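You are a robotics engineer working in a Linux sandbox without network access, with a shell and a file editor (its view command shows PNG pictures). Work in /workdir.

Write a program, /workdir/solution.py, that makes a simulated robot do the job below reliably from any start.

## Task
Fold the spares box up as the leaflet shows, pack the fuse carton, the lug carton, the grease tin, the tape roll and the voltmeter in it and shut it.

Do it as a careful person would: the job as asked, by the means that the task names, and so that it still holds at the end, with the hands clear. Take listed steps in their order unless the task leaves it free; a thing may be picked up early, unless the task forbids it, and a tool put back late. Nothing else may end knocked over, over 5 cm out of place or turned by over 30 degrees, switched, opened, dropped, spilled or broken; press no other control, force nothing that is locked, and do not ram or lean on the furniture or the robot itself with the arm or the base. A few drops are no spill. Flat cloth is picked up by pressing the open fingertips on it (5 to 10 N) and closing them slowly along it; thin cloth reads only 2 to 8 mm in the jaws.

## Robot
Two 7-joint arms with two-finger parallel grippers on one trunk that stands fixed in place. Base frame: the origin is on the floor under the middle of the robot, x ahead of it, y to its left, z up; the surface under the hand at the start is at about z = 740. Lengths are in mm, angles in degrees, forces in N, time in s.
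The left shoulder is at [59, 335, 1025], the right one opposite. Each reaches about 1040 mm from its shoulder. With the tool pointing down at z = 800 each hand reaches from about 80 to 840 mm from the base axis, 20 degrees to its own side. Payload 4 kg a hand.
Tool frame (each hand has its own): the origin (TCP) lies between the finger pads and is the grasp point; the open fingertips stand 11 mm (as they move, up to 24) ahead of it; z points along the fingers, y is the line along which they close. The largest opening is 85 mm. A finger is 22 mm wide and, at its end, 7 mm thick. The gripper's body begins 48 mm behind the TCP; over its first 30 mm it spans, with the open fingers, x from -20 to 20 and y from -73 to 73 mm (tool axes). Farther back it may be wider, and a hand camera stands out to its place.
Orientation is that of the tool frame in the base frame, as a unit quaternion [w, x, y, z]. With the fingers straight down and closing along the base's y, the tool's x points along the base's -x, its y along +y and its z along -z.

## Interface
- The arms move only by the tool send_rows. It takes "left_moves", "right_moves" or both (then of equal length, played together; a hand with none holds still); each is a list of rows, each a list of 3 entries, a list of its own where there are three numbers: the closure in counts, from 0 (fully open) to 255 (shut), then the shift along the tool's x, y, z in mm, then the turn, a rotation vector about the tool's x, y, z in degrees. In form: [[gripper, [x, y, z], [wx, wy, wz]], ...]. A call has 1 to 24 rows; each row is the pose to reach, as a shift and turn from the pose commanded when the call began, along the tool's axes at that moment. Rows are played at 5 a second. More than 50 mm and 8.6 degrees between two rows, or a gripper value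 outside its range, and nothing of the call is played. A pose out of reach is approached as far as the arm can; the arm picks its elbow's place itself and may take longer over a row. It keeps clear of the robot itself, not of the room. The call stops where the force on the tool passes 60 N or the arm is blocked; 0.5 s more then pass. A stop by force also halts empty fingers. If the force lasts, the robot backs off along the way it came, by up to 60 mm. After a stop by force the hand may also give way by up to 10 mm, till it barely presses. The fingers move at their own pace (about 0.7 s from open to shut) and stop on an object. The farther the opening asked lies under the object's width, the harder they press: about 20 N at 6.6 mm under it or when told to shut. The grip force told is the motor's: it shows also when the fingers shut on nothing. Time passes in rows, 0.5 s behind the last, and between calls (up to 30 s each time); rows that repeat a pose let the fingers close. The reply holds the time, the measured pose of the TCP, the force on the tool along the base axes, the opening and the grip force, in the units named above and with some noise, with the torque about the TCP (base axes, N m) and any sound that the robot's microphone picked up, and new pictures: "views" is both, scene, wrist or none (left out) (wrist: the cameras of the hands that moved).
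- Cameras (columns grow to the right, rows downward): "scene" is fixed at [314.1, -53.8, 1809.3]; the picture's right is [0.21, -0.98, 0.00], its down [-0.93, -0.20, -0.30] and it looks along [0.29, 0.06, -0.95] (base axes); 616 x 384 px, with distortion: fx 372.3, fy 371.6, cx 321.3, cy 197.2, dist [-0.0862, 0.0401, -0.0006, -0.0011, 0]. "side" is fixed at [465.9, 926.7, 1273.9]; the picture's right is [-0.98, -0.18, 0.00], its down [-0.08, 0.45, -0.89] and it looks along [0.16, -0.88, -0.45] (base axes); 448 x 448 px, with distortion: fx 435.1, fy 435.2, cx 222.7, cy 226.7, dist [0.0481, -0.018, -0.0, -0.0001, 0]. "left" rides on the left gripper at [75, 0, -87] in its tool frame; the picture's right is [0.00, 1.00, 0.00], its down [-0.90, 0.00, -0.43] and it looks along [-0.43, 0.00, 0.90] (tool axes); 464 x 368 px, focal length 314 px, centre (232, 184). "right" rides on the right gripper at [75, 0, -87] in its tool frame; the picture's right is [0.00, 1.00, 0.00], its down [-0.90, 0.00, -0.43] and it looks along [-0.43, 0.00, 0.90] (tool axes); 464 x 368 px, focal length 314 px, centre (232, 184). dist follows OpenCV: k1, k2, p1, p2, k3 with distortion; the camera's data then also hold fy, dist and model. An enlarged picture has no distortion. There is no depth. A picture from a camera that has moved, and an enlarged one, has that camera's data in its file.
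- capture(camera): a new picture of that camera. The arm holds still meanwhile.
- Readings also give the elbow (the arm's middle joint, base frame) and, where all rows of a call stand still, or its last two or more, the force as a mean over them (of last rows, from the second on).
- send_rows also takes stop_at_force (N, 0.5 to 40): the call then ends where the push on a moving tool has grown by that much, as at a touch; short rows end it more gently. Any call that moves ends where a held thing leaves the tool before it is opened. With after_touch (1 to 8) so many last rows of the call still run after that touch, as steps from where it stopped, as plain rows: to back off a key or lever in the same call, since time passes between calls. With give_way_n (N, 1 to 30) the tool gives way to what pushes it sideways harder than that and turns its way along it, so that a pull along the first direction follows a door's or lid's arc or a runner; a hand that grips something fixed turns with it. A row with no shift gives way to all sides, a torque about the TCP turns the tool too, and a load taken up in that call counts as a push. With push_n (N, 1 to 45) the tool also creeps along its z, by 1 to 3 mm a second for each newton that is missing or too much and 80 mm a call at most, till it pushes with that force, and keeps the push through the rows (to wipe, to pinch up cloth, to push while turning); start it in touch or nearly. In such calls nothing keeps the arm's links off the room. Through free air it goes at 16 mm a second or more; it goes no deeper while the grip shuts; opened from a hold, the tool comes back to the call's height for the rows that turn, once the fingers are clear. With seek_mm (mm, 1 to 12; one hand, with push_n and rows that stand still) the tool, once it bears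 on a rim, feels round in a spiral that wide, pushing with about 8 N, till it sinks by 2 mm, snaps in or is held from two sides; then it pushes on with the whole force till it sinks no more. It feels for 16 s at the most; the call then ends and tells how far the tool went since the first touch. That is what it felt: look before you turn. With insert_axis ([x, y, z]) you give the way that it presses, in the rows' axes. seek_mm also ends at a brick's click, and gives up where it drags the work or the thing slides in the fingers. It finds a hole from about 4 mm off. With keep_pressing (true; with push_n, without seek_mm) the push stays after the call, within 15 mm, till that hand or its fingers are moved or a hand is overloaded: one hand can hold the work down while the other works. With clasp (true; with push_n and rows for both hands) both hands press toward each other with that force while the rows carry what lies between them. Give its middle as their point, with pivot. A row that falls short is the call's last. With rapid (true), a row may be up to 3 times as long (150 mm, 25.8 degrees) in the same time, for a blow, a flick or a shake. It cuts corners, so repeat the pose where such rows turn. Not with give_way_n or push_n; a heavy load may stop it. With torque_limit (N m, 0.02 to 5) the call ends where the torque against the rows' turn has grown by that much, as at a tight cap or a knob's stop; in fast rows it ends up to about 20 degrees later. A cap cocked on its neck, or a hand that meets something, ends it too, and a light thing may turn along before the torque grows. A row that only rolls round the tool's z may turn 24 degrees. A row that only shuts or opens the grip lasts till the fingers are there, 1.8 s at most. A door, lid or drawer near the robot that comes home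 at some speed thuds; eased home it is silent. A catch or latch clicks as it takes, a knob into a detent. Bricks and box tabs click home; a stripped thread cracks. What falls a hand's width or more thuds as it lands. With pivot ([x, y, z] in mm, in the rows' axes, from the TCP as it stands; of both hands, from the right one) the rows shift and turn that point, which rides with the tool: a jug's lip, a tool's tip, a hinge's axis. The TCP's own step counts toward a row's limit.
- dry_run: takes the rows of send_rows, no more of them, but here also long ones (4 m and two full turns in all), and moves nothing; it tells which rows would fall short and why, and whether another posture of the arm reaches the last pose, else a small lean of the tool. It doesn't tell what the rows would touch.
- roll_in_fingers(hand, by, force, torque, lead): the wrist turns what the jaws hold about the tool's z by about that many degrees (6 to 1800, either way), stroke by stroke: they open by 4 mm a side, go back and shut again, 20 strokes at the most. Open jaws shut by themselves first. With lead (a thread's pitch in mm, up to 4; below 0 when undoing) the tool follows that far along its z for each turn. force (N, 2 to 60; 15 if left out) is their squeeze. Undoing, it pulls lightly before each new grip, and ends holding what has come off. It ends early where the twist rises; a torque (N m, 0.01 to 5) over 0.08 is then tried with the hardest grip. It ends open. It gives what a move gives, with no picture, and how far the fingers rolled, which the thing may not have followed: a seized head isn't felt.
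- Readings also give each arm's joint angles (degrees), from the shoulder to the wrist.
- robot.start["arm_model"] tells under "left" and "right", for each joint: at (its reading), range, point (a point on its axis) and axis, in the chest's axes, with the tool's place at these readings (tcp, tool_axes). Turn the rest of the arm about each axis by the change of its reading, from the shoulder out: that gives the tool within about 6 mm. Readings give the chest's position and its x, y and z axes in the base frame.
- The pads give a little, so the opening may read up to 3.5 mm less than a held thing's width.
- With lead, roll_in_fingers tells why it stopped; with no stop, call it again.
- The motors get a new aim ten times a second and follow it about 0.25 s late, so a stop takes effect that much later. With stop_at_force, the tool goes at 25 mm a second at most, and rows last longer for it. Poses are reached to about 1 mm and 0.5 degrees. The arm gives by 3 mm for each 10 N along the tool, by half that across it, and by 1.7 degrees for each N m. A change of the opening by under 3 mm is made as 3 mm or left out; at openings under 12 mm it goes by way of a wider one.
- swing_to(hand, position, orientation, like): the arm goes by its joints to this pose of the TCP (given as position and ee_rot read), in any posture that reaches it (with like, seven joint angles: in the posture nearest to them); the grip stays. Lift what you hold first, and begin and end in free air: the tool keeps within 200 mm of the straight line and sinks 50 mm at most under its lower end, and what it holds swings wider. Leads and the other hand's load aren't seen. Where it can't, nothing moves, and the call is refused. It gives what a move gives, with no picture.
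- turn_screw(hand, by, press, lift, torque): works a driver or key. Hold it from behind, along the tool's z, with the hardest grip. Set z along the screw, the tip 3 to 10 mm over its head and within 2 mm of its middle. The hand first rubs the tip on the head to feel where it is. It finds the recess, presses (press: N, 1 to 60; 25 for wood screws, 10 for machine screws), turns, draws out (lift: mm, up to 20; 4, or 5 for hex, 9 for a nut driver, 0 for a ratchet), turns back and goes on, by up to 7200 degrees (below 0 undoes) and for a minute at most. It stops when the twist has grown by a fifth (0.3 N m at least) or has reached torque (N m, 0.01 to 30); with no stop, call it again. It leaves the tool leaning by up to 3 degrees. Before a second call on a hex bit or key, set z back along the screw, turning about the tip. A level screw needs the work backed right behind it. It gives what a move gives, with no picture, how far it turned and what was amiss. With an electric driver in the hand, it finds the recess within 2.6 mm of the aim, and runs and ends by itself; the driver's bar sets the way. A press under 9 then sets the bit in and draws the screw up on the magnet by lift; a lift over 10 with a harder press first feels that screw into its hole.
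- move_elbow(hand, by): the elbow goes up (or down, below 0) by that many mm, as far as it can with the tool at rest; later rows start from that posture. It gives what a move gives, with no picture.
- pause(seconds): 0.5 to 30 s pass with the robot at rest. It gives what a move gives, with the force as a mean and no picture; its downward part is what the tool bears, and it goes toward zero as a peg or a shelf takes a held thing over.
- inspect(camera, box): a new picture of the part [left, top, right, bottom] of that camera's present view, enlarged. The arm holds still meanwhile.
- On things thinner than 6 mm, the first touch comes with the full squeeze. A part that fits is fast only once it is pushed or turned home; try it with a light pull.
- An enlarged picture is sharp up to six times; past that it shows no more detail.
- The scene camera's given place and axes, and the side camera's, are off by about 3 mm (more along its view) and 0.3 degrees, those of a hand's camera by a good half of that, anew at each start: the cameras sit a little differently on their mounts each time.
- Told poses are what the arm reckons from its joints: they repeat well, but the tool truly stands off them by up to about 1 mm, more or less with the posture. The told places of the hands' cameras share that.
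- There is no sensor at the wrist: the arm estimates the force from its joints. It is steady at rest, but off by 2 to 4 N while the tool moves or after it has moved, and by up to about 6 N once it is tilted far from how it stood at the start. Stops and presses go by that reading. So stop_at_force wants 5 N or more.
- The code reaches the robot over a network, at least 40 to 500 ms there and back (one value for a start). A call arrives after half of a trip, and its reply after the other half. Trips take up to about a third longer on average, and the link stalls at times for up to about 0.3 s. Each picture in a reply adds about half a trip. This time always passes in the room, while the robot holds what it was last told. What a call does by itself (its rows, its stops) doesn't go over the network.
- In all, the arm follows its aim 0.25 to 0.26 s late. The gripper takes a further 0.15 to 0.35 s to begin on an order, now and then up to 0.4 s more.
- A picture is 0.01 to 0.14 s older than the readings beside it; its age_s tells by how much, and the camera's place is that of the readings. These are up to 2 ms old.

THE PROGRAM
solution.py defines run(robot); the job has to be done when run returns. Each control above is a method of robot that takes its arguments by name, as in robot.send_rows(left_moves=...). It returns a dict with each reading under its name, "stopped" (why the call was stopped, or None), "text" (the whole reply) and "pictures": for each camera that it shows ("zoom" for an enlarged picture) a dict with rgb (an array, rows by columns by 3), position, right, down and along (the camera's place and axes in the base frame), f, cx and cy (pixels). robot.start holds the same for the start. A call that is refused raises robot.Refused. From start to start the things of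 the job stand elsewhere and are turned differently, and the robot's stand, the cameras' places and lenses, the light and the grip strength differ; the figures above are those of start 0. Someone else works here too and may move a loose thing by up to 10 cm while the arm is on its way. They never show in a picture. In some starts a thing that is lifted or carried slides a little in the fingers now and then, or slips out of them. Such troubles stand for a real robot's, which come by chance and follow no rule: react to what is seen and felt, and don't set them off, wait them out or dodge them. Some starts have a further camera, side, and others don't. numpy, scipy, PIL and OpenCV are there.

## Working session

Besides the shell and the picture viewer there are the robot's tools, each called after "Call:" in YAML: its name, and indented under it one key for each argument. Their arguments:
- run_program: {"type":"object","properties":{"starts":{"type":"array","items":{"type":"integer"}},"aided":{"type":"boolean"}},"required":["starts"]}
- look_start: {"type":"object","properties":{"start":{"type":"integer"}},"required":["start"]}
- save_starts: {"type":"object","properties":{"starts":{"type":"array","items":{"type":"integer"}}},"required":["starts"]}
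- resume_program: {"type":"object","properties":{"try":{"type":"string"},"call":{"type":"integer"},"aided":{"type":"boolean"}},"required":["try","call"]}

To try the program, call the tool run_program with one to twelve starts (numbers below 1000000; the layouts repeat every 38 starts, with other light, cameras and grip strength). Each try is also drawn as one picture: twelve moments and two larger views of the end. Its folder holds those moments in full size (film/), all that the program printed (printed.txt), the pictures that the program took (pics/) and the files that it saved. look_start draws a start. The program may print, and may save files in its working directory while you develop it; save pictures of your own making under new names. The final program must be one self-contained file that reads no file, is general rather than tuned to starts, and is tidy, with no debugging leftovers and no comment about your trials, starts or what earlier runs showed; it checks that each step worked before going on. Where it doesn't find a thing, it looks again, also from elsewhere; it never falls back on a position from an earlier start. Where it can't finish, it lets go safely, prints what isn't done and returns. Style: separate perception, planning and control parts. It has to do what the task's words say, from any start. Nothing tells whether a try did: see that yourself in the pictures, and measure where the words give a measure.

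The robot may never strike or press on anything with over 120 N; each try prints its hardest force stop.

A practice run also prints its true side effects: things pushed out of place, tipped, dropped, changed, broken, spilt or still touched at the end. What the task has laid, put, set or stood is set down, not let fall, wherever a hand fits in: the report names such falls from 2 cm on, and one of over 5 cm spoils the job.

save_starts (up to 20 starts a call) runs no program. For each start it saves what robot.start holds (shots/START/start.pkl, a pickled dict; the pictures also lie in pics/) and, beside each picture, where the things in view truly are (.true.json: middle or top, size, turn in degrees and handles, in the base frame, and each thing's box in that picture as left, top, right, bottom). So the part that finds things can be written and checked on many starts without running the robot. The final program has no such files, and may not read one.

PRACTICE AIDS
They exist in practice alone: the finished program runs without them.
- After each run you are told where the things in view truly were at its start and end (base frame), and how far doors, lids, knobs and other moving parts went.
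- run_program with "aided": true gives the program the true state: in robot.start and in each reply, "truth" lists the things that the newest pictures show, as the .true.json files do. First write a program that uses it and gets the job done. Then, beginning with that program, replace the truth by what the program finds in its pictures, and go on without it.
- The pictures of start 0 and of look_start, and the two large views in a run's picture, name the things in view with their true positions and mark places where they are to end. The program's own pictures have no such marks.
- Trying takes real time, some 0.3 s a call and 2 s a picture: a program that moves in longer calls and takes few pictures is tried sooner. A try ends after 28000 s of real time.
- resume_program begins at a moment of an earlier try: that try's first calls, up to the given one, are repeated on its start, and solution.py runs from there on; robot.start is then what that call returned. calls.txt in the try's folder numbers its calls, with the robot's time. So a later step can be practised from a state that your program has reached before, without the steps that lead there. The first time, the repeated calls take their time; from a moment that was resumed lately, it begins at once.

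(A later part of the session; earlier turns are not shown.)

Call:
run_program:
  starts: [152,159,165,174,185,153,154,161,162,167,177,179]

```text
start 152: the program ran to its end; ended at 557 s after 243 calls; force stops 0; side effects: none; picture: runs/069_start152/film.png
truly, at the start (base frame, mm): spares box middle [515.0, -73.0, 741.0], turned -80.0 degrees; fuse carton middle [511.0, 184.0, 749.0], turned 29.0 degrees; spares box inside top [517.0, -72.0, 743.0], turned -80.0 degrees; lug carton middle [663.0, 295.0, 750.0], turned 3.0 degrees; grease tin middle [597.0, 187.0, 749.0], turned 16.0 degrees; tape roll middle [417.0, -280.0, 749.0], turned 30.0 degrees; voltmeter middle [690.0, -243.0, 750.0], turned 143.0 degrees; spares box right side middle [536.0, -195.0, 741.0], turned to 0.0 degrees (shut 90.0, open 0.0); spares box right back ear middle [631.0, -178.0, 741.0], turned to 0.0 degrees (shut 90.0, open 0.0); spares box right front ear middle [438.0, -212.0, 741.0], turned to -0.0 degrees (shut 90.0, open 0.0); spares box right lid wing middle [723.0, -153.0, 741.0], turned to 0.0 degrees (shut 90.0, open 0.0); spares box left side middle [494.0, 50.0, 741.0], turned to 0.0 degrees (shut 90.0, open 0.0); spares box back wall middle [610.0, -56.0, 741.0], turned to -0.0 degrees (shut 90.0, open 0.0); spares box left back ear middle [589.0, 66.0, 741.0], turned to 0.0 degrees (shut 90.0, open 0.0); spares box front wall middle [420.0, -89.0, 741.0], turned to -0.0 degrees (shut 90.0, open 0.0); spares box wall top middle [394.0, -94.0, 741.0], turned to -0.0 degrees (shut 90.0, open 0.0)
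truly, at the end (base frame, mm): spares box middle [491.0, -87.0, 741.0], turned -88.0 degrees; fuse carton middle [460.0, -132.0, 752.0], turned 92.0 degrees; spares box inside top [492.0, -87.0, 743.0], turned -88.0 degrees; lug carton middle [460.0, -44.0, 753.0], turned 92.0 degrees; grease tin middle [518.0, -25.0, 752.0], turned 53.0 degrees; tape roll middle [519.0, -81.0, 752.0], turned 78.0 degrees; voltmeter middle [518.0, -146.0, 753.0], turned -178.0 degrees; spares box left back ear middle [559.0, -8.0, 764.0], turned to 89.4 degrees (shut 90.0, open 0.0); spares box right back ear middle [564.0, -161.0, 764.0], turned to 89.5 degrees (shut 90.0, open 0.0); spares box left lid wing middle [492.0, 10.0, 766.0], turned to 92.6 degrees (shut 90.0, open 0.0); spares box right lid wing middle [499.0, -184.0, 766.0], turned to 88.3 degrees (shut 90.0, open 0.0); spares box left side middle [487.0, 15.0, 764.0], turned to 89.6 degrees (shut 90.0, open 0.0); spares box right side middle [494.0, -188.0, 764.0], turned to 89.6 degrees (shut 90.0, open 0.0); spares box lid middle [498.0, -86.0, 784.0], turned to 95.0 degrees (shut 90.0, open 0.0); spares box back wall middle [566.0, -84.0, 764.0], turned to 87.3 degrees (shut 90.0, open 0.0); spares box left front ear middle [417.0, -16.0, 764.0], turned to 89.6 degrees (shut 90.0, open 0.0)
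truly, parts that move: spares box right side turns from 90 (shut) to 0 (open) degrees: 0 at the start, -0.1 to 147.3 on the way, 89.6 at the end; spares box right back ear turns from 90 (shut) to 0 (open) degrees: 0 at the start, -30.1 to 151.7 on the way, 89.5 at the end; spares box right front ear turns from 90 (shut) to 0 (open) degrees: -0 at the start, -30.1 to 153.8 on the way, 89.6 at the end; spares box right lid wing turns from 90 (shut) to 0 (open) degrees: 0 at the start, 0 to 153.4 on the way, 88.3 at the end; spares box left side turns from 90 (shut) to 0 (open) degrees: 0 at the start, -0.1 to 147.3 on the way, 89.6 at the end; spares box back wall turns from 90 (shut) to 0 (open) degrees: -0 at the start, -0.1 to 90.5 on the way, 87.3 at the end; spares box left back ear turns from 90 (shut) to 0 (open) degrees: 0 at the start, -30.3 to 153.7 on the way, 89.4 at the end; spares box front wall turns from 90 (shut) to 0 (open) degrees: -0 at the start, -0 to 90.8 on the way, 89.4 at the end
The box is folded, packed and shut.

start 159: the program ran to its end; ended at 497 s after 243 calls; force stops 0; side effects: none; picture: runs/069_start159/film.png
truly, at the start (base frame, mm): spares box middle [524.0, -95.0, 741.0], turned -96.0 degrees; fuse carton middle [402.0, 148.0, 749.0], turned 51.0 degrees; spares box inside top [525.0, -95.0, 743.0], turned -96.0 degrees; lug carton middle [503.0, 160.0, 750.0], turned -3.0 degrees; grease tin middle [329.0, 48.0, 749.0], turned 172.0 degrees; tape roll middle [524.0, -355.0, 749.0], turned 11.0 degrees; voltmeter middle [368.0, -374.0, 750.0], turned 116.0 degrees; spares box left side middle [537.0, 28.0, 741.0], turned to 0.0 degrees (shut 90.0, open 0.0); spares box left front ear middle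 [439.0, 39.0, 741.0], turned to -0.0 degrees (shut 90.0, open 0.0); spares box left back ear middle [633.0, 17.0, 741.0], turned to 0.0 degrees (shut 90.0, open 0.0); spares box right side middle [510.0, -219.0, 741.0], turned to 0.0 degrees (shut 90.0, open 0.0); spares box right back ear middle [606.0, -229.0, 741.0], turned to 0.0 degrees (shut 90.0, open 0.0); leaflet middle [748.0, 265.0, 873.0], turned -101.0 degrees; spares box right front ear middle [411.0, -208.0, 741.0], turned to -0.0 degrees (shut 90.0, open 0.0); spares box front wall middle [428.0, -85.0, 741.0], turned to -0.0 degrees (shut 90.0, open 0.0); spares box right lid wing middle [701.0, -230.0, 741.0], turned to 0.0 degrees (shut 90.0, open 0.0)
truly, at the end (base frame, mm): spares box middle [496.0, -167.0, 741.0], turned -88.0 degrees; fuse carton middle [464.0, -214.0, 752.0], turned 92.0 degrees; spares box inside top [498.0, -167.0, 743.0], turned -88.0 degrees; lug carton middle [463.0, -126.0, 753.0], turned 91.0 degrees; grease tin middle [521.0, -107.0, 752.0], turned 165.0 degrees; tape roll middle [524.0, -162.0, 752.0], turned 91.0 degrees; voltmeter middle [522.0, -227.0, 753.0], turned 2.0 degrees; spares box right back ear middle [570.0, -242.0, 764.0], turned to 89.5 degrees (shut 90.0, open 0.0); spares box left back ear middle [565.0, -89.0, 764.0], turned to 89.5 degrees (shut 90.0, open 0.0); spares box left lid wing middle [496.0, -70.0, 767.0], turned to 87.6 degrees (shut 90.0, open 0.0); spares box right lid wing middle [502.0, -265.0, 767.0], turned to 87.6 degrees (shut 90.0, open 0.0); spares box left side middle [493.0, -66.0, 764.0], turned to 89.3 degrees (shut 90.0, open 0.0); spares box right side middle [499.0, -269.0, 764.0], turned to 89.3 degrees (shut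 90.0, open 0.0); spares box lid middle [502.0, -167.0, 784.0], turned to 91.9 degrees (shut 90.0, open 0.0); spares box back wall middle [571.0, -165.0, 764.0], turned to 89.8 degrees (shut 90.0, open 0.0); spares box left front ear middle [423.0, -96.0, 764.0], turned to 89.6 degrees (shut 90.0, open 0.0)
truly, parts that move: spares box left side turns from 90 (shut) to 0 (open) degrees: 0 at the start, -0.1 to 146.7 on the way, 89.3 at the end; spares box left front ear turns from 90 (shut) to 0 (open) degrees: -0 at the start, -27.9 to 151.4 on the way, 89.6 at the end; spares box left back ear turns from 90 (shut) to 0 (open) degrees: 0 at the start, -27.9 to 152 on the way, 89.5 at the end; spares box right side turns from 90 (shut) to 0 (open) degrees: 0 at the start, -0.1 to 147.2 on the way, 89.3 at the end; spares box right back ear turns from 90 (shut) to 0 (open) degrees: 0 at the start, -29.6 to 151.3 on the way, 89.5 at the end; spares box right front ear turns from 90 (shut) to 0 (open) degrees: -0 at the start, -29.6 to 150.2 on the way, 89.6 at the end; spares box front wall turns from 90 (shut) to 0 (open) degrees: -0 at the start, -0 to 90.6 on the way, 89.3 at the end; spares box right lid wing turns from 90 (shut) to 0 (open) degrees: 0 at the start, 0 to 147 on the way, 87.6 at the end
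The box is folded, packed and shut.

start 165: the program ran to its end; ended at 430 s after 174 calls; force stops 0; side effects: none; picture: runs/069_start165/film.png
truly, at the start (base frame, mm): spares box middle [589.0, -6.0, 741.0], turned -145.0 degrees; fuse carton middle [425.0, 455.0, 749.0], turned -85.0 degrees; spares box inside top [590.0, -7.0, 743.0], turned -145.0 degrees; lug carton middle [538.0, 328.0, 750.0], turned -56.0 degrees; grease tin middle [426.0, 209.0, 749.0], turned -67.0 degrees; tape roll middle [328.0, 86.0, 749.0], turned 4.0 degrees; voltmeter middle [366.0, -142.0, 750.0], turned 131.0 degrees; spares box right side middle [487.0, -76.0, 741.0], turned to 0.0 degrees (shut 90.0, open 0.0); leaflet middle [785.0, 381.0, 873.0], turned -95.0 degrees; spares box right back ear middle [542.0, -155.0, 741.0], turned to 0.0 degrees (shut 90.0, open 0.0); spares box right front ear middle [431.0, 6.0, 741.0], turned to -0.0 degrees (shut 90.0, open 0.0); spares box front wall middle [534.0, 74.0, 741.0], turned to -0.0 degrees (shut 90.0, open 0.0); spares box back wall middle [644.0, -85.0, 741.0], turned to -0.0 degrees (shut 90.0, open 0.0); spares box right lid wing middle [604.0, -228.0, 741.0], turned to 0.0 degrees (shut 90.0, open 0.0); spares box wall top middle [519.0, 95.0, 741.0], turned to -0.0 degrees (shut 90.0, open 0.0); spares box inner wall middle [505.0, 116.0, 741.0], turned to 0.0 degrees (shut 90.0, open 0.0)
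truly, at the end (base frame, mm): spares box middle [504.0, -95.0, 741.0], turned -90.0 degrees; fuse carton middle [425.0, 455.0, 749.0], turned -85.0 degrees; spares box inside top [505.0, -95.0, 743.0], turned -90.0 degrees; lug carton middle [538.0, 328.0, 750.0], turned -56.0 degrees; grease tin middle [426.0, 209.0, 749.0], turned -67.0 degrees; tape roll middle [328.0, 86.0, 749.0], turned 4.0 degrees; voltmeter middle [327.0, -270.0, 750.0], turned 131.0 degrees; spares box right back ear middle [576.0, -174.0, 766.0], turned to 86.5 degrees (shut 90.0, open 0.0); spares box left back ear middle [576.0, -17.0, 766.0], turned to 88.1 degrees (shut 90.0, open 0.0); spares box right side middle [503.0, -199.0, 764.0], turned to 84.4 degrees (shut 90.0, open 0.0); spares box left side middle [504.0, 9.0, 764.0], turned to 84.5 degrees (shut 90.0, open 0.0); spares box right front ear middle [431.0, -170.0, 767.0], turned to 87.8 degrees (shut 90.0, open 0.0); spares box left front ear middle [432.0, -19.0, 767.0], turned to 87.3 degrees (shut 90.0, open 0.0); spares box right lid wing middle [694.0, -210.0, 742.0], turned to 1.2 degrees (shut 90.0, open 0.0); spares box inner wall middle [420.0, -94.0, 792.0], turned to 69.6 degrees (shut 90.0, open 0.0); spares box left lid wing middle [695.0, 18.0, 742.0], turned to 1.3 degrees (shut 90.0, open 0.0)
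truly, parts that move: spares box right side turns from 90 (shut) to 0 (open) degrees: 0 at the start, -0.2 to 146.9 on the way, 84.4 at the end; spares box right back ear turns from 90 (shut) to 0 (open) degrees: 0 at the start, -28.6 to 151.1 on the way, 86.5 at the end; spares box right front ear turns from 90 (shut) to 0 (open) degrees: -0 at the start, -28.6 to 152.8 on the way, 87.8 at the end; spares box front wall turns from 90 (shut) to 0 (open) degrees: -0 at the start, -0 to 90.8 on the way, 49.7 at the end; spares box back wall turns from 90 (shut) to 0 (open) degrees: -0 at the start, -0.2 to 6.1 on the way, 0.1 at the end; spares box right lid wing turns from 90 (shut) to 0 (open) degrees: 0 at the start, 0 to 1.5 on the way, 1.2 at the end; spares box wall top turns from 90 (shut) to 0 (open) degrees: -0 at the start, -0 to 88.7 on the way, 37 at the end; spares box inner wall turns from 90 (shut) to 0 (open) degrees: 0 at the start, 0 to 117.5 on the way, 69.6 at the end
Stopped: the front wall is not locked. Not done: lock the front wall, fold the flap and the wings, pack the spares, shut the lid

start 174: the program ran to its end; ended at 431 s after 227 calls; force stops 0; side effects: none; picture: runs/069_start174/film.png
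truly, at the start (base frame, mm): spares box middle [427.0, -103.0, 741.0], turned -88.0 degrees; fuse carton middle [301.0, 156.0, 749.0], turned 49.0 degrees; spares box inside top [429.0, -103.0, 743.0], turned -88.0 degrees; lug carton middle [526.0, 138.0, 750.0], turned 157.0 degrees; grease tin middle [423.0, 106.0, 749.0], turned 167.0 degrees; tape roll middle [319.0, -334.0, 749.0], turned 117.0 degrees; voltmeter middle [438.0, -432.0, 750.0], turned 118.0 degrees; spares box right side middle [432.0, -227.0, 741.0], turned to 0.0 degrees (shut 90.0, open 0.0); spares box right back ear middle [528.0, -222.0, 741.0], turned to 0.0 degrees (shut 90.0, open 0.0); spares box right front ear middle [333.0, -231.0, 741.0], turned to -0.0 degrees (shut 90.0, open 0.0); spares box left side middle [422.0, 21.0, 741.0], turned to 0.0 degrees (shut 90.0, open 0.0); spares box right lid wing middle [623.0, -209.0, 741.0], turned to 0.0 degrees (shut 90.0, open 0.0); spares box left back ear middle [518.0, 25.0, 741.0], turned to 0.0 degrees (shut 90.0, open 0.0); spares box back wall middle [524.0, -99.0, 741.0], turned to -0.0 degrees (shut 90.0, open 0.0); spares box left front ear middle [323.0, 17.0, 741.0], turned to -0.0 degrees (shut 90.0, open 0.0); spares box front wall middle [330.0, -107.0, 741.0], turned to -0.0 degrees (shut 90.0, open 0.0)
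truly, at the end (base frame, mm): spares box middle [474.0, -164.0, 741.0], turned -89.0 degrees; fuse carton middle [442.0, -209.0, 752.0], turned 91.0 degrees; spares box inside top [476.0, -164.0, 743.0], turned -89.0 degrees; lug carton middle [442.0, -121.0, 753.0], turned 92.0 degrees; grease tin middle [501.0, -102.0, 752.0], turned -156.0 degrees; tape roll middle [503.0, -159.0, 752.0], turned 152.0 degrees; voltmeter middle [500.0, -224.0, 753.0], turned 1.0 degrees; spares box right back ear middle [547.0, -238.0, 764.0], turned to 89.5 degrees (shut 90.0, open 0.0); spares box left back ear middle [543.0, -86.0, 764.0], turned to 89.5 degrees (shut 90.0, open 0.0); spares box right lid wing middle [480.0, -261.0, 766.0], turned to 87.6 degrees (shut 90.0, open 0.0); spares box left lid wing middle [475.0, -67.0, 766.0], turned to 91.0 degrees (shut 90.0, open 0.0); spares box right side middle [476.0, -265.0, 764.0], turned to 89.4 degrees (shut 90.0, open 0.0); spares box left side middle [472.0, -62.0, 764.0], turned to 89.8 degrees (shut 90.0, open 0.0); spares box lid middle [480.0, -164.0, 784.0], turned to 93.3 degrees (shut 90.0, open 0.0); spares box back wall middle [548.0, -162.0, 764.0], turned to 89.1 degrees (shut 90.0, open 0.0); spares box right front ear middle [405.0, -238.0, 764.0], turned to 89.6 degrees (shut 90.0, open 0.0)
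truly, parts that move: spares box right side turns from 90 (shut) to 0 (open) degrees: 0 at the start, -0.1 to 147.4 on the way, 89.4 at the end; spares box right back ear turns from 90 (shut) to 0 (open) degrees: 0 at the start, -30.6 to 150.8 on the way, 89.5 at the end; spares box right front ear turns from 90 (shut) to 0 (open) degrees: -0 at the start, -30.6 to 151.7 on the way, 89.6 at the end; spares box left side turns from 90 (shut) to 0 (open) degrees: 0 at the start, 0 to 146.7 on the way, 89.8 at the end; spares box right lid wing turns from 90 (shut) to 0 (open) degrees: 0 at the start, 0 to 151 on the way, 87.6 at the end; spares box left back ear turns from 90 (shut) to 0 (open) degrees: 0 at the start, -27.9 to 154.2 on the way, 89.5 at the end; spares box back wall turns from 90 (shut) to 0 (open) degrees: -0 at the start, -0 to 90.5 on the way, 89.1 at the end; spares box left front ear turns from 90 (shut) to 0 (open) degrees: -0 at the start, -27.9 to 153.4 on the way, 89.6 at the end
The box is folded, packed and shut.

start 185: the program ran to its end; ended at 585 s after 277 calls; force stops 0; side effects: none; picture: runs/069_start185/film.png
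truly, at the start (base frame, mm): spares box middle [518.0, -137.0, 741.0], turned 172.0 degrees; fuse carton middle [378.0, 139.0, 749.0], turned 11.0 degrees; spares box inside top [518.0, -138.0, 743.0], turned 172.0 degrees; lug carton middle [496.0, 261.0, 750.0], turned -10.0 degrees; grease tin middle [560.0, 105.0, 749.0], turned -57.0 degrees; tape roll middle [308.0, -359.0, 749.0], turned -166.0 degrees; voltmeter middle [301.0, -267.0, 750.0], turned -139.0 degrees; spares box back wall middle [504.0, -233.0, 741.0], turned to -0.0 degrees (shut 90.0, open 0.0); spares box lid middle [492.0, -323.0, 741.0], turned to 0.0 degrees (shut 90.0, open 0.0); spares box right back ear middle [382.0, -215.0, 741.0], turned to 0.0 degrees (shut 90.0, open 0.0); spares box right lid wing middle [378.0, -310.0, 741.0], turned to 0.0 degrees (shut 90.0, open 0.0); spares box left back ear middle [627.0, -249.0, 741.0], turned to 0.0 degrees (shut 90.0, open 0.0); spares box left lid wing middle [604.0, -342.0, 741.0], turned to 0.0 degrees (shut 90.0, open 0.0); spares box lid flap middle [479.0, -409.0, 741.0], turned to 0.0 degrees (shut 90.0, open 0.0); spares box right side middle [395.0, -119.0, 741.0], turned to 0.0 degrees (shut 90.0, open 0.0); spares box left side middle [641.0, -154.0, 741.0], turned to 0.0 degrees (shut 90.0, open 0.0)
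truly, at the end (base frame, mm): spares box middle [485.0, -156.0, 741.0], turned -89.0 degrees; fuse carton middle [453.0, -203.0, 752.0], turned 91.0 degrees; spares box inside top [486.0, -156.0, 743.0], turned -89.0 degrees; lug carton middle [451.0, -114.0, 753.0], turned -89.0 degrees; grease tin middle [511.0, -97.0, 752.0], turned -10.0 degrees; tape roll middle [514.0, -151.0, 752.0], turned -141.0 degrees; voltmeter middle [513.0, -216.0, 753.0], turned -179.0 degrees; spares box right back ear middle [557.0, -231.0, 764.0], turned to 89.4 degrees (shut 90.0, open 0.0); spares box left back ear middle [554.0, -79.0, 764.0], turned to 89.4 degrees (shut 90.0, open 0.0); spares box right lid wing middle [491.0, -253.0, 766.0], turned to 89.7 degrees (shut 90.0, open 0.0); spares box left lid wing middle [488.0, -60.0, 766.0], turned to 92.5 degrees (shut 90.0, open 0.0); spares box left side middle [483.0, -55.0, 764.0], turned to 89.6 degrees (shut 90.0, open 0.0); spares box right side middle [486.0, -258.0, 764.0], turned to 89.6 degrees (shut 90.0, open 0.0); spares box lid middle [491.0, -156.0, 784.0], turned to 94.7 degrees (shut 90.0, open 0.0); spares box back wall middle [560.0, -155.0, 764.0], turned to 87.7 degrees (shut 90.0, open 0.0); spares box left front ear middle [413.0, -85.0, 764.0], turned to 89.6 degrees (shut 90.0, open 0.0)
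truly, parts that move: spares box back wall turns from 90 (shut) to 0 (open) degrees: -0 at the start, -0.2 to 90.5 on the way, 87.7 at the end; spares box lid turns from 90 (shut) to 0 (open) degrees: 0 at the start, -0.5 to 94.7 on the way, 94.7 at the end; spares box right back ear turns from 90 (shut) to 0 (open) degrees: 0 at the start, -27.9 to 151.9 on the way, 89.4 at the end; spares box right lid wing turns from 90 (shut) to 0 (open) degrees: 0 at the start, 0 to 155.6 on the way, 89.7 at the end; spares box left back ear turns from 90 (shut) to 0 (open) degrees: 0 at the start, -31.4 to 150.2 on the way, 89.4 at the end; spares box left lid wing turns from 90 (shut) to 0 (open) degrees: 0 at the start, 0 to 160.1 on the way, 92.5 at the end; spares box lid flap turns from 90 (shut) to 0 (open) degrees: 0 at the start, -0.1 to 108.2 on the way, 84.9 at the end; spares box right side turns from 90 (shut) to 0 (open) degrees: 0 at the start, -0.1 to 146.7 on the way, 89.6 at the end
The box is folded, packed and shut.

start 153: the program ran to its end; ended at 425 s after 218 calls; force stops 0; side effects: none; picture: runs/069_start153/film.png
truly, at the start (base frame, mm): spares box middle [597.0, -42.0, 741.0], turned -76.0 degrees; fuse carton middle [528.0, 201.0, 749.0], turned -132.0 degrees; spares box inside top [598.0, -41.0, 743.0], turned -76.0 degrees; lug carton middle [637.0, 292.0, 750.0], turned 78.0 degrees; grease tin middle [713.0, 220.0, 749.0], turned 22.0 degrees; tape roll middle [481.0, -308.0, 749.0], turned -82.0 degrees; voltmeter middle [756.0, -270.0, 750.0], turned -36.0 degrees; spares box left side middle [566.0, 78.0, 741.0], turned to 0.0 degrees (shut 90.0, open 0.0); spares box left front ear middle [470.0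, 54.0, 741.0], turned to -0.0 degrees (shut 90.0, open 0.0); spares box right front ear middle [531.0, -186.0, 741.0], turned to -0.0 degrees (shut 90.0, open 0.0); spares box left back ear middle [659.0, 102.0, 741.0], turned to 0.0 degrees (shut 90.0, open 0.0); spares box right side middle [627.0, -162.0, 741.0], turned to 0.0 degrees (shut 90.0, open 0.0); spares box wall top middle [478.0, -72.0, 741.0], turned to -0.0 degrees (shut 90.0, open 0.0); spares box inner wall middle [453.0, -78.0, 741.0], turned to 0.0 degrees (shut 90.0, open 0.0); spares box front wall middle [503.0, -66.0, 741.0], turned to -0.0 degrees (shut 90.0, open 0.0); spares box left lid wing middle [754.0, 116.0, 741.0], turned to 0.0 degrees (shut 90.0, open 0.0)
truly, at the end (base frame, mm): spares box middle [500.0, -62.0, 741.0], turned -88.0 degrees; fuse carton middle [470.0, -110.0, 752.0], turned -88.0 degrees; spares box inside top [502.0, -62.0, 743.0], turned -88.0 degrees; lug carton middle [469.0, -21.0, 753.0], turned 92.0 degrees; grease tin middle [526.0, -2.0, 752.0], turned 60.0 degrees; tape roll middle [530.0, -57.0, 752.0], turned -64.0 degrees; voltmeter middle [527.0, -121.0, 753.0], turned 2.0 degrees; spares box left back ear middle [569.0, 16.0, 764.0], turned to 89.5 degrees (shut 90.0, open 0.0); spares box right back ear middle [574.0, -136.0, 764.0], turned to 89.5 degrees (shut 90.0, open 0.0); spares box left lid wing middle [501.0, 35.0, 767.0], turned to 87.6 degrees (shut 90.0, open 0.0); spares box right lid wing middle [507.0, -160.0, 767.0], turned to 87.6 degrees (shut 90.0, open 0.0); spares box left side middle [497.0, 39.0, 764.0], turned to 89.8 degrees (shut 90.0, open 0.0); spares box right side middle [504.0, -164.0, 764.0], turned to 89.4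 degrees (shut 90.0, open 0.0); spares box lid middle [506.0, -62.0, 784.0], turned to 93.1 degrees (shut 90.0, open 0.0); spares box back wall middle [575.0, -60.0, 764.0], turned to 89.1 degrees (shut 90.0, open 0.0); spares box left front ear middle [427.0, 8.0, 764.0], turned to 89.6 degrees (shut 90.0, open 0.0)
truly, parts that move: spares box left side turns from 90 (shut) to 0 (open) degrees: 0 at the start, -0.1 to 146.9 on the way, 89.8 at the end; spares box left front ear turns from 90 (shut) to 0 (open) degrees: -0 at the start, -28.6 to 150.8 on the way, 89.6 at the end; spares box right front ear turns from 90 (shut) to 0 (open) degrees: -0 at the start, -27.9 to 152.9 on the way, 89.6 at the end; spares box left back ear turns from 90 (shut) to 0 (open) degrees: 0 at the start, -28.6 to 151.7 on the way, 89.5 at the end; spares box right side turns from 90 (shut) to 0 (open) degrees: 0 at the start, -0.2 to 146.8 on the way, 89.4 at the end; spares box wall top turns from 90 (shut) to 0 (open) degrees: -0 at the start, -0 to 90.4 on the way, 85.7 at the end; spares box inner wall turns from 90 (shut) to 0 (open) degrees: 0 at the start, 0 to 108.9 on the way, 93.4 at the end; spares box front wall turns from 90 (shut) to 0 (open) degrees: -0 at the start, -0 to 90.8 on the way, 89.4 at the end
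The box is folded, packed and shut.

start 154: the program ran to its end; ended at 598 s after 313 calls; force stops 0; side effects: none; picture: runs/069_start154/film.png
truly, at the start (base frame, mm): spares box middle [576.0, 68.0, 741.0], turned -100.0 degrees; fuse carton middle [434.0, 378.0, 749.0], turned -105.0 degrees; spares box inside top [577.0, 68.0, 743.0], turned -100.0 degrees; lug carton middle [519.0, 273.0, 750.0], turned 79.0 degrees; grease tin middle [725.0, 290.0, 749.0], turned 102.0 degrees; tape roll middle [517.0, -214.0, 749.0], turned -138.0 degrees; voltmeter middle [616.0, -195.0, 750.0], turned 3.0 degrees; spares box right side middle [555.0, -54.0, 741.0], turned to 0.0 degrees (shut 90.0, open 0.0); spares box right front ear middle [457.0, -37.0, 741.0], turned to -0.0 degrees (shut 90.0, open 0.0); spares box right back ear middle [650.0, -70.0, 741.0], turned to 0.0 degrees (shut 90.0, open 0.0); spares box left front ear middle [498.0, 207.0, 741.0], turned to -0.0 degrees (shut 90.0, open 0.0); spares box front wall middle [480.0, 85.0, 741.0], turned to -0.0 degrees (shut 90.0, open 0.0); spares box right lid wing middle [745.0, -76.0, 741.0], turned to 0.0 degrees (shut 90.0, open 0.0); spares box wall top middle [455.0, 89.0, 741.0], turned to -0.0 degrees (shut 90.0, open 0.0); spares box back wall middle [671.0, 52.0, 741.0], turned to -0.0 degrees (shut 90.0, open 0.0); spares box inner wall middle [430.0, 93.0, 741.0], turned to 0.0 degrees (shut 90.0, open 0.0)
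truly, at the end (base frame, mm): spares box middle [489.0, -53.0, 741.0], turned -90.0 degrees; fuse carton middle [456.0, -99.0, 752.0], turned -90.0 degrees; spares box inside top [490.0, -53.0, 743.0], turned -90.0 degrees; lug carton middle [458.0, -10.0, 753.0], turned 90.0 degrees; grease tin middle [517.0, 6.0, 752.0], turned 95.0 degrees; tape roll middle [518.0, -49.0, 752.0], turned -76.0 degrees; voltmeter middle [514.0, -114.0, 753.0], turned 0.0 degrees; spares box left back ear middle [560.0, 22.0, 764.0], turned to 89.5 degrees (shut 90.0, open 0.0); spares box right back ear middle [559.0, -130.0, 764.0], turned to 89.5 degrees (shut 90.0, open 0.0); spares box left lid wing middle [493.0, 43.0, 766.0], turned to 93.7 degrees (shut 90.0, open 0.0); spares box right lid wing middle [492.0, -151.0, 766.0], turned to 88.1 degrees (shut 90.0, open 0.0); spares box left side middle [489.0, 48.0, 764.0], turned to 90.0 degrees (shut 90.0, open 0.0); spares box right side middle [488.0, -155.0, 764.0], turned to 89.5 degrees (shut 90.0, open 0.0); spares box lid middle [495.0, -53.0, 784.0], turned to 93.6 degrees (shut 90.0, open 0.0); spares box back wall middle [563.0, -54.0, 764.0], turned to 88.8 degrees (shut 90.0, open 0.0); spares box left front ear middle [418.0, 20.0, 764.0], turned to 89.6 degrees (shut 90.0, open 0.0)
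truly, parts that move: spares box right side turns from 90 (shut) to 0 (open) degrees: 0 at the start, -0.1 to 146.8 on the way, 89.5 at the end; spares box right front ear turns from 90 (shut) to 0 (open) degrees: -0 at the start, -28 to 153.2 on the way, 89.6 at the end; spares box right back ear turns from 90 (shut) to 0 (open) degrees: 0 at the start, -27.9 to 153.4 on the way, 89.5 at the end; spares box left front ear turns from 90 (shut) to 0 (open) degrees: -0 at the start, -28.9 to 153.3 on the way, 89.6 at the end; spares box front wall turns from 90 (shut) to 0 (open) degrees: -0 at the start, -0 to 90.8 on the way, 89.3 at the end; spares box right lid wing turns from 90 (shut) to 0 (open) degrees: 0 at the start, 0 to 153.3 on the way, 88.1 at the end; spares box wall top turns from 90 (shut) to 0 (open) degrees: -0 at the start, -0 to 89.7 on the way, 87.8 at the end; spares box back wall turns from 90 (shut) to 0 (open) degrees: -0 at the start, -0.1 to 90.5 on the way, 88.8 at the end
The box is folded, packed and shut.

start 161: the program ran to its end; ended at 483 s after 267 calls; force stops 0; side effects: none; picture: runs/069_start161/film.png
truly, at the start (base frame, mm): spares box middle [587.0, 19.0, 741.0], turned -140.0 degrees; fuse carton middle [644.0, 354.0, 749.0], turned 46.0 degrees; spares box inside top [588.0, 18.0, 743.0], turned -140.0 degrees; lug carton middle [360.0, 63.0, 750.0], turned -134.0 degrees; grease tin middle [431.0, 270.0, 749.0], turned -172.0 degrees; tape roll middle [395.0, -108.0, 749.0], turned 116.0 degrees; voltmeter middle [393.0, -248.0, 750.0], turned 92.0 degrees; spares box inner wall middle [492.0, 132.0, 741.0], turned to 0.0 degrees (shut 90.0, open 0.0); spares box wall top middle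 [508.0, 113.0, 741.0], turned to -0.0 degrees (shut 90.0, open 0.0); spares box left front ear middle [618.0, 175.0, 741.0], turned to -0.0 degrees (shut 90.0, open 0.0); spares box right side middle [492.0, -61.0, 741.0], turned to 0.0 degrees (shut 90.0, open 0.0); spares box right back ear middle [554.0, -134.0, 741.0], turned to 0.0 degrees (shut 90.0, open 0.0); spares box front wall middle [525.0, 93.0, 741.0], turned to -0.0 degrees (shut 90.0, open 0.0); spares box right front ear middle [428.0, 15.0, 741.0], turned to -0.0 degrees (shut 90.0, open 0.0); spares box right lid wing middle [623.0, -201.0, 741.0], turned to 0.0 degrees (shut 90.0, open 0.0); spares box back wall middle [649.0, -55.0, 741.0], turned to -0.0 degrees (shut 90.0, open 0.0)
truly, at the end (base frame, mm): spares box middle [490.0, -57.0, 741.0], turned -89.0 degrees; fuse carton middle [458.0, -104.0, 752.0], turned 91.0 degrees; spares box inside top [492.0, -57.0, 743.0], turned -89.0 degrees; lug carton middle [460.0, -15.0, 753.0], turned -89.0 degrees; grease tin middle [518.0, 3.0, 752.0], turned -137.0 degrees; tape roll middle [521.0, -53.0, 752.0], turned 165.0 degrees; voltmeter middle [520.0, -117.0, 753.0], turned 2.0 degrees; spares box right back ear middle [562.0, -132.0, 764.0], turned to 89.5 degrees (shut 90.0, open 0.0); spares box left back ear middle [560.0, 21.0, 764.0], turned to 89.4 degrees (shut 90.0, open 0.0); spares box left lid wing middle [493.0, 40.0, 766.0], turned to 90.7 degrees (shut 90.0, open 0.0); spares box right lid wing middle [496.0, -154.0, 766.0], turned to 88.1 degrees (shut 90.0, open 0.0); spares box left side middle [488.0, 45.0, 764.0], turned to 89.7 degrees (shut 90.0, open 0.0); spares box right side middle [492.0, -158.0, 764.0],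 turned to 89.6 degrees (shut 90.0, open 0.0); spares box lid middle [497.0, -57.0, 784.0], turned to 95.0 degrees (shut 90.0, open 0.0); spares box back wall middle [565.0, -56.0, 764.0], turned to 87.3 degrees (shut 90.0, open 0.0); spares box left front ear middle [418.0, 15.0, 764.0], turned to 89.6 degrees (shut 90.0, open 0.0)
truly, parts that move: spares box inner wall turns from 90 (shut) to 0 (open) degrees: 0 at the start, 0 to 109.6 on the way, 91.7 at the end; spares box wall top turns from 90 (shut) to 0 (open) degrees: -0 at the start, -0 to 91.4 on the way, 87.4 at the end; spares box left front ear turns from 90 (shut) to 0 (open) degrees: -0 at the start, -28.8 to 152.8 on the way, 89.6 at the end; spares box right side turns from 90 (shut) to 0 (open) degrees: 0 at the start, -0.2 to 146.9 on the way, 89.6 at the end; spares box right back ear turns from 90 (shut) to 0 (open) degrees: 0 at the start, -28.5 to 151.4 on the way, 89.5 at the end; spares box front wall turns from 90 (shut) to 0 (open) degrees: -0 at the start, -0 to 90.8 on the way, 89.3 at the end; spares box right front ear turns from 90 (shut) to 0 (open) degrees: -0 at the start, -28.5 to 151.4 on the way, 89.6 at the end; spares box right lid wing turns from 90 (shut) to 0 (open) degrees: 0 at the start, 0 to 154.3 on the way, 88.1 at the end
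The box is folded, packed and shut.

start 162: the program ran to its end; ended at 474 s after 220 calls; force stops 0; side effects: none; picture: runs/069_start162/film.png
truly, at the start (base frame, mm): spares box middle [538.0, -73.0, 741.0], turned -66.0 degrees; fuse carton middle [509.0, 311.0, 749.0], turned 97.0 degrees; spares box inside top [540.0, -72.0, 743.0], turned -66.0 degrees; lug carton middle [628.0, 259.0, 750.0], turned 105.0 degrees; grease tin middle [714.0, 200.0, 749.0], turned 71.0 degrees; tape roll middle [672.0, -416.0, 749.0], turned -26.0 degrees; voltmeter middle [708.0, -296.0, 750.0], turned -156.0 degrees; spares box right front ear middle [499.0, -226.0, 741.0], turned to -0.0 degrees (shut 90.0, open 0.0); spares box left back ear middle [575.0, 80.0, 741.0], turned to 0.0 degrees (shut 90.0, open 0.0); spares box right side middle [589.0, -186.0, 741.0], turned to 0.0 degrees (shut 90.0, open 0.0); spares box wall top middle [426.0, -123.0, 741.0], turned to -0.0 degrees (shut 90.0, open 0.0); spares box inner wall middle [403.0, -133.0, 741.0], turned to -0.0 degrees (shut 90.0, open 0.0); spares box front wall middle [450.0, -112.0, 741.0], turned to -0.0 degrees (shut 90.0, open 0.0); spares box left side middle [487.0, 41.0, 741.0], turned to 0.0 degrees (shut 90.0, open 0.0); spares box left lid wing middle [665.0, 110.0, 741.0], turned to 0.0 degrees (shut 90.0, open 0.0); spares box left front ear middle [397.0, 0.0, 741.0], turned to -0.0 degrees (shut 90.0, open 0.0)
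truly, at the end (base frame, mm): spares box middle [494.0, -68.0, 741.0], turned -88.0 degrees; fuse carton middle [463.0, -115.0, 752.0], turned 92.0 degrees; spares box inside top [496.0, -68.0, 743.0], turned -88.0 degrees; lug carton middle [463.0, -28.0, 753.0], turned 91.0 degrees; grease tin middle [521.0, -9.0, 752.0], turned 108.0 degrees; tape roll middle [522.0, -63.0, 752.0], turned 13.0 degrees; voltmeter middle [521.0, -128.0, 753.0], turned -179.0 degrees; spares box right back ear middle [567.0, -143.0, 764.0], turned to 89.5 degrees (shut 90.0, open 0.0); spares box left back ear middle [563.0, 10.0, 764.0], turned to 89.5 degrees (shut 90.0, open 0.0); spares box right lid wing middle [500.0, -166.0, 767.0], turned to 87.6 degrees (shut 90.0, open 0.0); spares box left lid wing middle [495.0, 30.0, 767.0], turned to 87.6 degrees (shut 90.0, open 0.0); spares box right side middle [497.0, -170.0, 764.0], turned to 89.4 degrees (shut 90.0, open 0.0); spares box left side middle [491.0, 33.0, 764.0], turned to 89.7 degrees (shut 90.0, open 0.0); spares box lid middle [499.0, -68.0, 784.0], turned to 92.6 degrees (shut 90.0, open 0.0); spares box back wall middle [568.0, -66.0, 764.0], turned to 89.6 degrees (shut 90.0, open 0.0); spares box right front ear middle [425.0, -143.0, 764.0], turned to 89.6 degrees (shut 90.0, open 0.0)
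truly, parts that move: spares box right front ear turns from 90 (shut) to 0 (open) degrees: -0 at the start, -28.2 to 150.8 on the way, 89.6 at the end; spares box left back ear turns from 90 (shut) to 0 (open) degrees: 0 at the start, -29.2 to 151.8 on the way, 89.5 at the end; spares box right side turns from 90 (shut) to 0 (open) degrees: 0 at the start, -0.1 to 146.8 on the way, 89.4 at the end; spares box wall top turns from 90 (shut) to 0 (open) degrees: -0 at the start, -0 to 95.7 on the way, 85.4 at the end; spares box inner wall turns from 90 (shut) to 0 (open) degrees: -0 at the start, -0 to 109.2 on the way, 93.7 at the end; spares box front wall turns from 90 (shut) to 0 (open) degrees: -0 at the start, -0 to 90.8 on the way, 89.4 at the end; spares box left side turns from 90 (shut) to 0 (open) degrees: 0 at the start, -0.1 to 147.1 on the way, 89.7 at the end; spares box left lid wing turns from 90 (shut) to 0 (open) degrees: 0 at the start, 0 to 152.3 on the way, 87.6 at the end
The box is folded, packed and shut.

start 167: the program ran to its end; ended at 468 s after 272 calls; force stops 0; side effects: none; picture: runs/069_start167/film.png
truly, at the start (base frame, mm): spares box middle [558.0, 60.0, 741.0], turned -85.0 degrees; fuse carton middle [409.0, 353.0, 749.0], turned -172.0 degrees; spares box inside top [560.0, 60.0, 743.0], turned -85.0 degrees; lug carton middle [390.0, 247.0, 750.0], turned -80.0 degrees; grease tin middle [602.0, 333.0, 749.0], turned 93.0 degrees; tape roll middle [478.0, -215.0, 749.0], turned -107.0 degrees; voltmeter middle [627.0, -168.0, 750.0], turned 93.0 degrees; spares box right front ear middle [471.0, -73.0, 741.0], turned to -0.0 degrees (shut 90.0, open 0.0); spares box right side middle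 [570.0, -64.0, 741.0], turned to 0.0 degrees (shut 90.0, open 0.0); spares box right back ear middle [665.0, -54.0, 741.0], turned to 0.0 degrees (shut 90.0, open 0.0); spares box left side middle [546.0, 184.0, 741.0], turned to 0.0 degrees (shut 90.0, open 0.0); spares box left front ear middle [448.0, 174.0, 741.0], turned to -0.0 degrees (shut 90.0, open 0.0); spares box front wall middle [462.0, 51.0, 741.0], turned to -0.0 degrees (shut 90.0, open 0.0); spares box left back ear middle [642.0, 192.0, 741.0], turned to 0.0 degrees (shut 90.0, open 0.0); spares box wall top middle [436.0, 48.0, 741.0], turned to -0.0 degrees (shut 90.0, open 0.0); spares box inner wall middle [411.0, 46.0, 741.0], turned to 0.0 degrees (shut 90.0, open 0.0)
truly, at the end (base frame, mm): spares box middle [493.0, -54.0, 741.0], turned -87.0 degrees; fuse carton middle [461.0, -101.0, 752.0], turned -87.0 degrees; spares box inside top [495.0, -54.0, 743.0], turned -87.0 degrees; lug carton middle [460.0, -13.0, 753.0], turned -87.0 degrees; grease tin middle [518.0, 7.0, 752.0], turned 131.0 degrees; tape roll middle [522.0, -47.0, 752.0], turned -71.0 degrees; voltmeter middle [520.0, -113.0, 753.0], turned 3.0 degrees; spares box left back ear middle [560.0, 26.0, 764.0], turned to 89.5 degrees (shut 90.0, open 0.0); spares box right back ear middle [567.0, -127.0, 764.0], turned to 89.5 degrees (shut 90.0, open 0.0); spares box left lid wing middle [491.0, 42.0, 767.0], turned to 93.2 degrees (shut 90.0, open 0.0); spares box right lid wing middle [501.0, -151.0, 767.0], turned to 87.6 degrees (shut 90.0, open 0.0); spares box left side middle [488.0, 48.0, 764.0], turned to 89.7 degrees (shut 90.0, open 0.0); spares box right side middle [498.0, -155.0, 764.0], turned to 89.4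 degrees (shut 90.0, open 0.0); spares box lid middle [498.0, -54.0, 784.0], turned to 92.6 degrees (shut 90.0, open 0.0); spares box back wall middle [567.0, -50.0, 764.0], turned to 89.7 degrees (shut 90.0, open 0.0); spares box left front ear middle [419.0, 16.0, 764.0], turned to 89.6 degrees (shut 90.0, open 0.0)
truly, parts that move: spares box right front ear turns from 90 (shut) to 0 (open) degrees: -0 at the start, -29.5 to 151 on the way, 89.6 at the end; spares box right side turns from 90 (shut) to 0 (open) degrees: 0 at the start, -0.1 to 147.2 on the way, 89.4 at the end; spares box right back ear turns from 90 (shut) to 0 (open) degrees: 0 at the start, -29.5 to 152 on the way, 89.5 at the end; spares box left side turns from 90 (shut) to 0 (open) degrees: 0 at the start, -0.1 to 147.2 on the way, 89.7 at the end; spares box left front ear turns from 90 (shut) to 0 (open) degrees: -0 at the start, -29.9 to 151.2 on the way, 89.6 at the end; spares box front wall turns from 90 (shut) to 0 (open) degrees: -0 at the start, -0 to 90.8 on the way, 89.4 at the end; spares box left back ear turns from 90 (shut) to 0 (open) degrees: 0 at the start, -29.8 to 152.5 on the way, 89.5 at the end; spares box wall top turns from 90 (shut) to 0 (open) degrees: -0 at the start, -0 to 89 on the way, 86 at the end
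The box is folded, packed and shut.

start 177: the program ran to its end; ended at 486 s after 263 calls; force stops 0; side effects: none; picture: runs/069_start177/film.png
truly, at the start (base frame, mm): spares box middle [530.0, 17.0, 741.0], turned -113.0 degrees; fuse carton middle [394.0, 241.0, 749.0], turned -117.0 degrees; spares box inside top [531.0, 17.0, 743.0], turned -113.0 degrees; lug carton middle [588.0, 285.0, 750.0], turned 106.0 degrees; grease tin middle [499.0, 292.0, 749.0], turned 27.0 degrees; tape roll middle [493.0, -270.0, 749.0], turned -99.0 degrees; voltmeter middle [409.0, -160.0, 750.0], turned -88.0 degrees; spares box right side middle [481.0, -97.0, 741.0], turned to 0.0 degrees (shut 90.0, open 0.0); spares box right front ear middle [390.0, -58.0, 741.0], turned to -0.0 degrees (shut 90.0, open 0.0); spares box right back ear middle [569.0, -134.0, 741.0], turned to 0.0 degrees (shut 90.0, open 0.0); spares box left front ear middle [487.0, 170.0, 741.0], turned to -0.0 degrees (shut 90.0, open 0.0); spares box front wall middle [441.0, 55.0, 741.0], turned to -0.0 degrees (shut 90.0, open 0.0); spares box wall top middle [417.0, 65.0, 741.0], turned to -0.0 degrees (shut 90.0, open 0.0); spares box right lid wing middle [661.0, -163.0, 741.0], turned to 0.0 degrees (shut 90.0, open 0.0); spares box left side middle [578.0, 131.0, 741.0], turned to 0.0 degrees (shut 90.0, open 0.0); spares box back wall middle [619.0, -21.0, 741.0], turned to -0.0 degrees (shut 90.0, open 0.0)
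truly, at the end (base frame, mm): spares box middle [496.0, -49.0, 741.0], turned -89.0 degrees; fuse carton middle [462.0, -95.0, 752.0], turned -89.0 degrees; spares box inside top [497.0, -49.0, 743.0], turned -89.0 degrees; lug carton middle [463.0, -7.0, 753.0], turned 91.0 degrees; grease tin middle [522.0, 11.0, 752.0], turned 62.0 degrees; tape roll middle [524.0, -42.0, 752.0], turned -68.0 degrees; voltmeter middle [520.0, -109.0, 753.0], turned -179.0 degrees; spares box right back ear middle [568.0, -125.0, 764.0], turned to 89.5 degrees (shut 90.0, open 0.0); spares box left back ear middle [566.0, 28.0, 764.0], turned to 89.5 degrees (shut 90.0, open 0.0); spares box right lid wing middle [501.0, -147.0, 767.0], turned to 87.6 degrees (shut 90.0, open 0.0); spares box left lid wing middle [498.0, 48.0, 767.0], turned to 88.3 degrees (shut 90.0, open 0.0); spares box right side middle [497.0, -151.0, 764.0], turned to 89.4 degrees (shut 90.0, open 0.0); spares box left side middle [494.0, 52.0, 764.0], turned to 89.7 degrees (shut 90.0, open 0.0); spares box lid middle [501.0, -49.0, 784.0], turned to 93.0 degrees (shut 90.0, open 0.0); spares box back wall middle [570.0, -48.0, 764.0], turned to 89.2 degrees (shut 90.0, open 0.0); spares box right front ear middle [426.0, -124.0, 764.0], turned to 89.6 degrees (shut 90.0, open 0.0)
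truly, parts that move: spares box right side turns from 90 (shut) to 0 (open) degrees: 0 at the start, -0.1 to 147.4 on the way, 89.4 at the end; spares box right front ear turns from 90 (shut) to 0 (open) degrees: -0 at the start, -30.4 to 151.4 on the way, 89.6 at the end; spares box right back ear turns from 90 (shut) to 0 (open) degrees: 0 at the start, -30.4 to 151 on the way, 89.5 at the end; spares box left front ear turns from 90 (shut) to 0 (open) degrees: -0 at the start, -28.1 to 152.1 on the way, 89.6 at the end; spares box front wall turns from 90 (shut) to 0 (open) degrees: -0 at the start, -0 to 90.8 on the way, 89.3 at the end; spares box wall top turns from 90 (shut) to 0 (open) degrees: -0 at the start, -0 to 89.9 on the way, 86.7 at the end; spares box right lid wing turns from 90 (shut) to 0 (open) degrees: 0 at the start, 0 to 147.4 on the way, 87.6 at the end; spares box left side turns from 90 (shut) to 0 (open) degrees: 0 at the start, -0.1 to 146.8 on the way, 89.7 at the end
The box is folded, packed and shut.

start 179: the program ran to its end; ended at 532 s after 276 calls; force stops 0; side effects: none; picture: runs/069_start179/film.png
truly, at the start (base frame, mm): spares box middle [585.0, 76.0, 741.0], turned -98.0 degrees; fuse carton middle [403.0, 274.0, 749.0], turned -1.0 degrees; spares box inside top [587.0, 76.0, 743.0], turned -98.0 degrees; lug carton middle [497.0, 352.0, 750.0], turned -2.0 degrees; grease tin middle [652.0, 406.0, 749.0], turned 65.0 degrees; tape roll middle [557.0, -205.0, 749.0], turned -48.0 degrees; voltmeter middle [431.0, -194.0, 750.0], turned -47.0 degrees; spares box right side middle [569.0, -47.0, 741.0], turned to 0.0 degrees (shut 90.0, open 0.0); spares box right front ear middle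 [470.0, -33.0, 741.0], turned to -0.0 degrees (shut 90.0, open 0.0); spares box left front ear middle [503.0, 212.0, 741.0], turned to -0.0 degrees (shut 90.0, open 0.0); spares box right back ear middle [664.0, -59.0, 741.0], turned to 0.0 degrees (shut 90.0, open 0.0); spares box left side middle [601.0, 200.0, 741.0], turned to 0.0 degrees (shut 90.0, open 0.0); spares box front wall middle [489.0, 89.0, 741.0], turned to -0.0 degrees (shut 90.0, open 0.0); spares box wall top middle [464.0, 93.0, 741.0], turned to -0.0 degrees (shut 90.0, open 0.0); spares box right lid wing middle [760.0, -62.0, 741.0], turned to 0.0 degrees (shut 90.0, open 0.0); spares box inner wall middle [438.0, 96.0, 741.0], turned to 0.0 degrees (shut 90.0, open 0.0)
truly, at the end (base frame, mm): spares box middle [499.0, -59.0, 741.0], turned -88.0 degrees; fuse carton middle [468.0, -106.0, 752.0], turned 92.0 degrees; spares box inside top [501.0, -58.0, 743.0], turned -88.0 degrees; lug carton middle [464.0, -17.0, 753.0], turned 92.0 degrees; grease tin middle [524.0, 1.0, 752.0], turned 87.0 degrees; tape roll middle [526.0, -50.0, 752.0], turned -14.0 degrees; voltmeter middle [527.0, -118.0, 753.0], turned -178.0 degrees; spares box right back ear middle [573.0, -132.0, 764.0], turned to 89.5 degrees (shut 90.0, open 0.0); spares box left back ear middle [567.0, 20.0, 764.0], turned to 89.5 degrees (shut 90.0, open 0.0); spares box right lid wing middle [506.0, -156.0, 767.0], turned to 87.6 degrees (shut 90.0, open 0.0); spares box left lid wing middle [499.0, 38.0, 767.0], turned to 90.8 degrees (shut 90.0, open 0.0); spares box right side middle [503.0, -160.0, 764.0], turned to 89.4 degrees (shut 90.0, open 0.0); spares box left side middle [495.0, 43.0, 764.0], turned to 89.4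 degrees (shut 90.0, open 0.0); spares box lid middle [505.0, -58.0, 784.0], turned to 92.8 degrees (shut 90.0, open 0.0); spares box back wall middle [574.0, -56.0, 764.0], turned to 89.2 degrees (shut 90.0, open 0.0); spares box left front ear middle [426.0, 12.0, 764.0], turned to 89.6 degrees (shut 90.0, open 0.0)
truly, parts that move: spares box right side turns from 90 (shut) to 0 (open) degrees: 0 at the start, -0.1 to 146.9 on the way, 89.4 at the end; spares box right front ear turns from 90 (shut) to 0 (open) degrees: -0 at the start, -28.3 to 151.3 on the way, 89.6 at the end; spares box left front ear turns from 90 (shut) to 0 (open) degrees: -0 at the start, -27.9 to 150.8 on the way, 89.6 at the end; spares box right back ear turns from 90 (shut) to 0 (open) degrees: 0 at the start, -28.3 to 151.1 on the way, 89.5 at the end; spares box left side turns from 90 (shut) to 0 (open) degrees: 0 at the start, -0.1 to 146.7 on the way, 89.4 at the end; spares box front wall turns from 90 (shut) to 0 (open) degrees: -0 at the start, -0 to 90.8 on the way, 89.4 at the end; spares box wall top turns from 90 (shut) to 0 (open) degrees: -0 at the start, -0 to 92.1 on the way, 80.8 at the end; spares box right lid wing turns from 90 (shut) to 0 (open) degrees: 0 at the start, 0 to 147.3 on the way, 87.6 at the end
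The box is folded, packed and shut.
```

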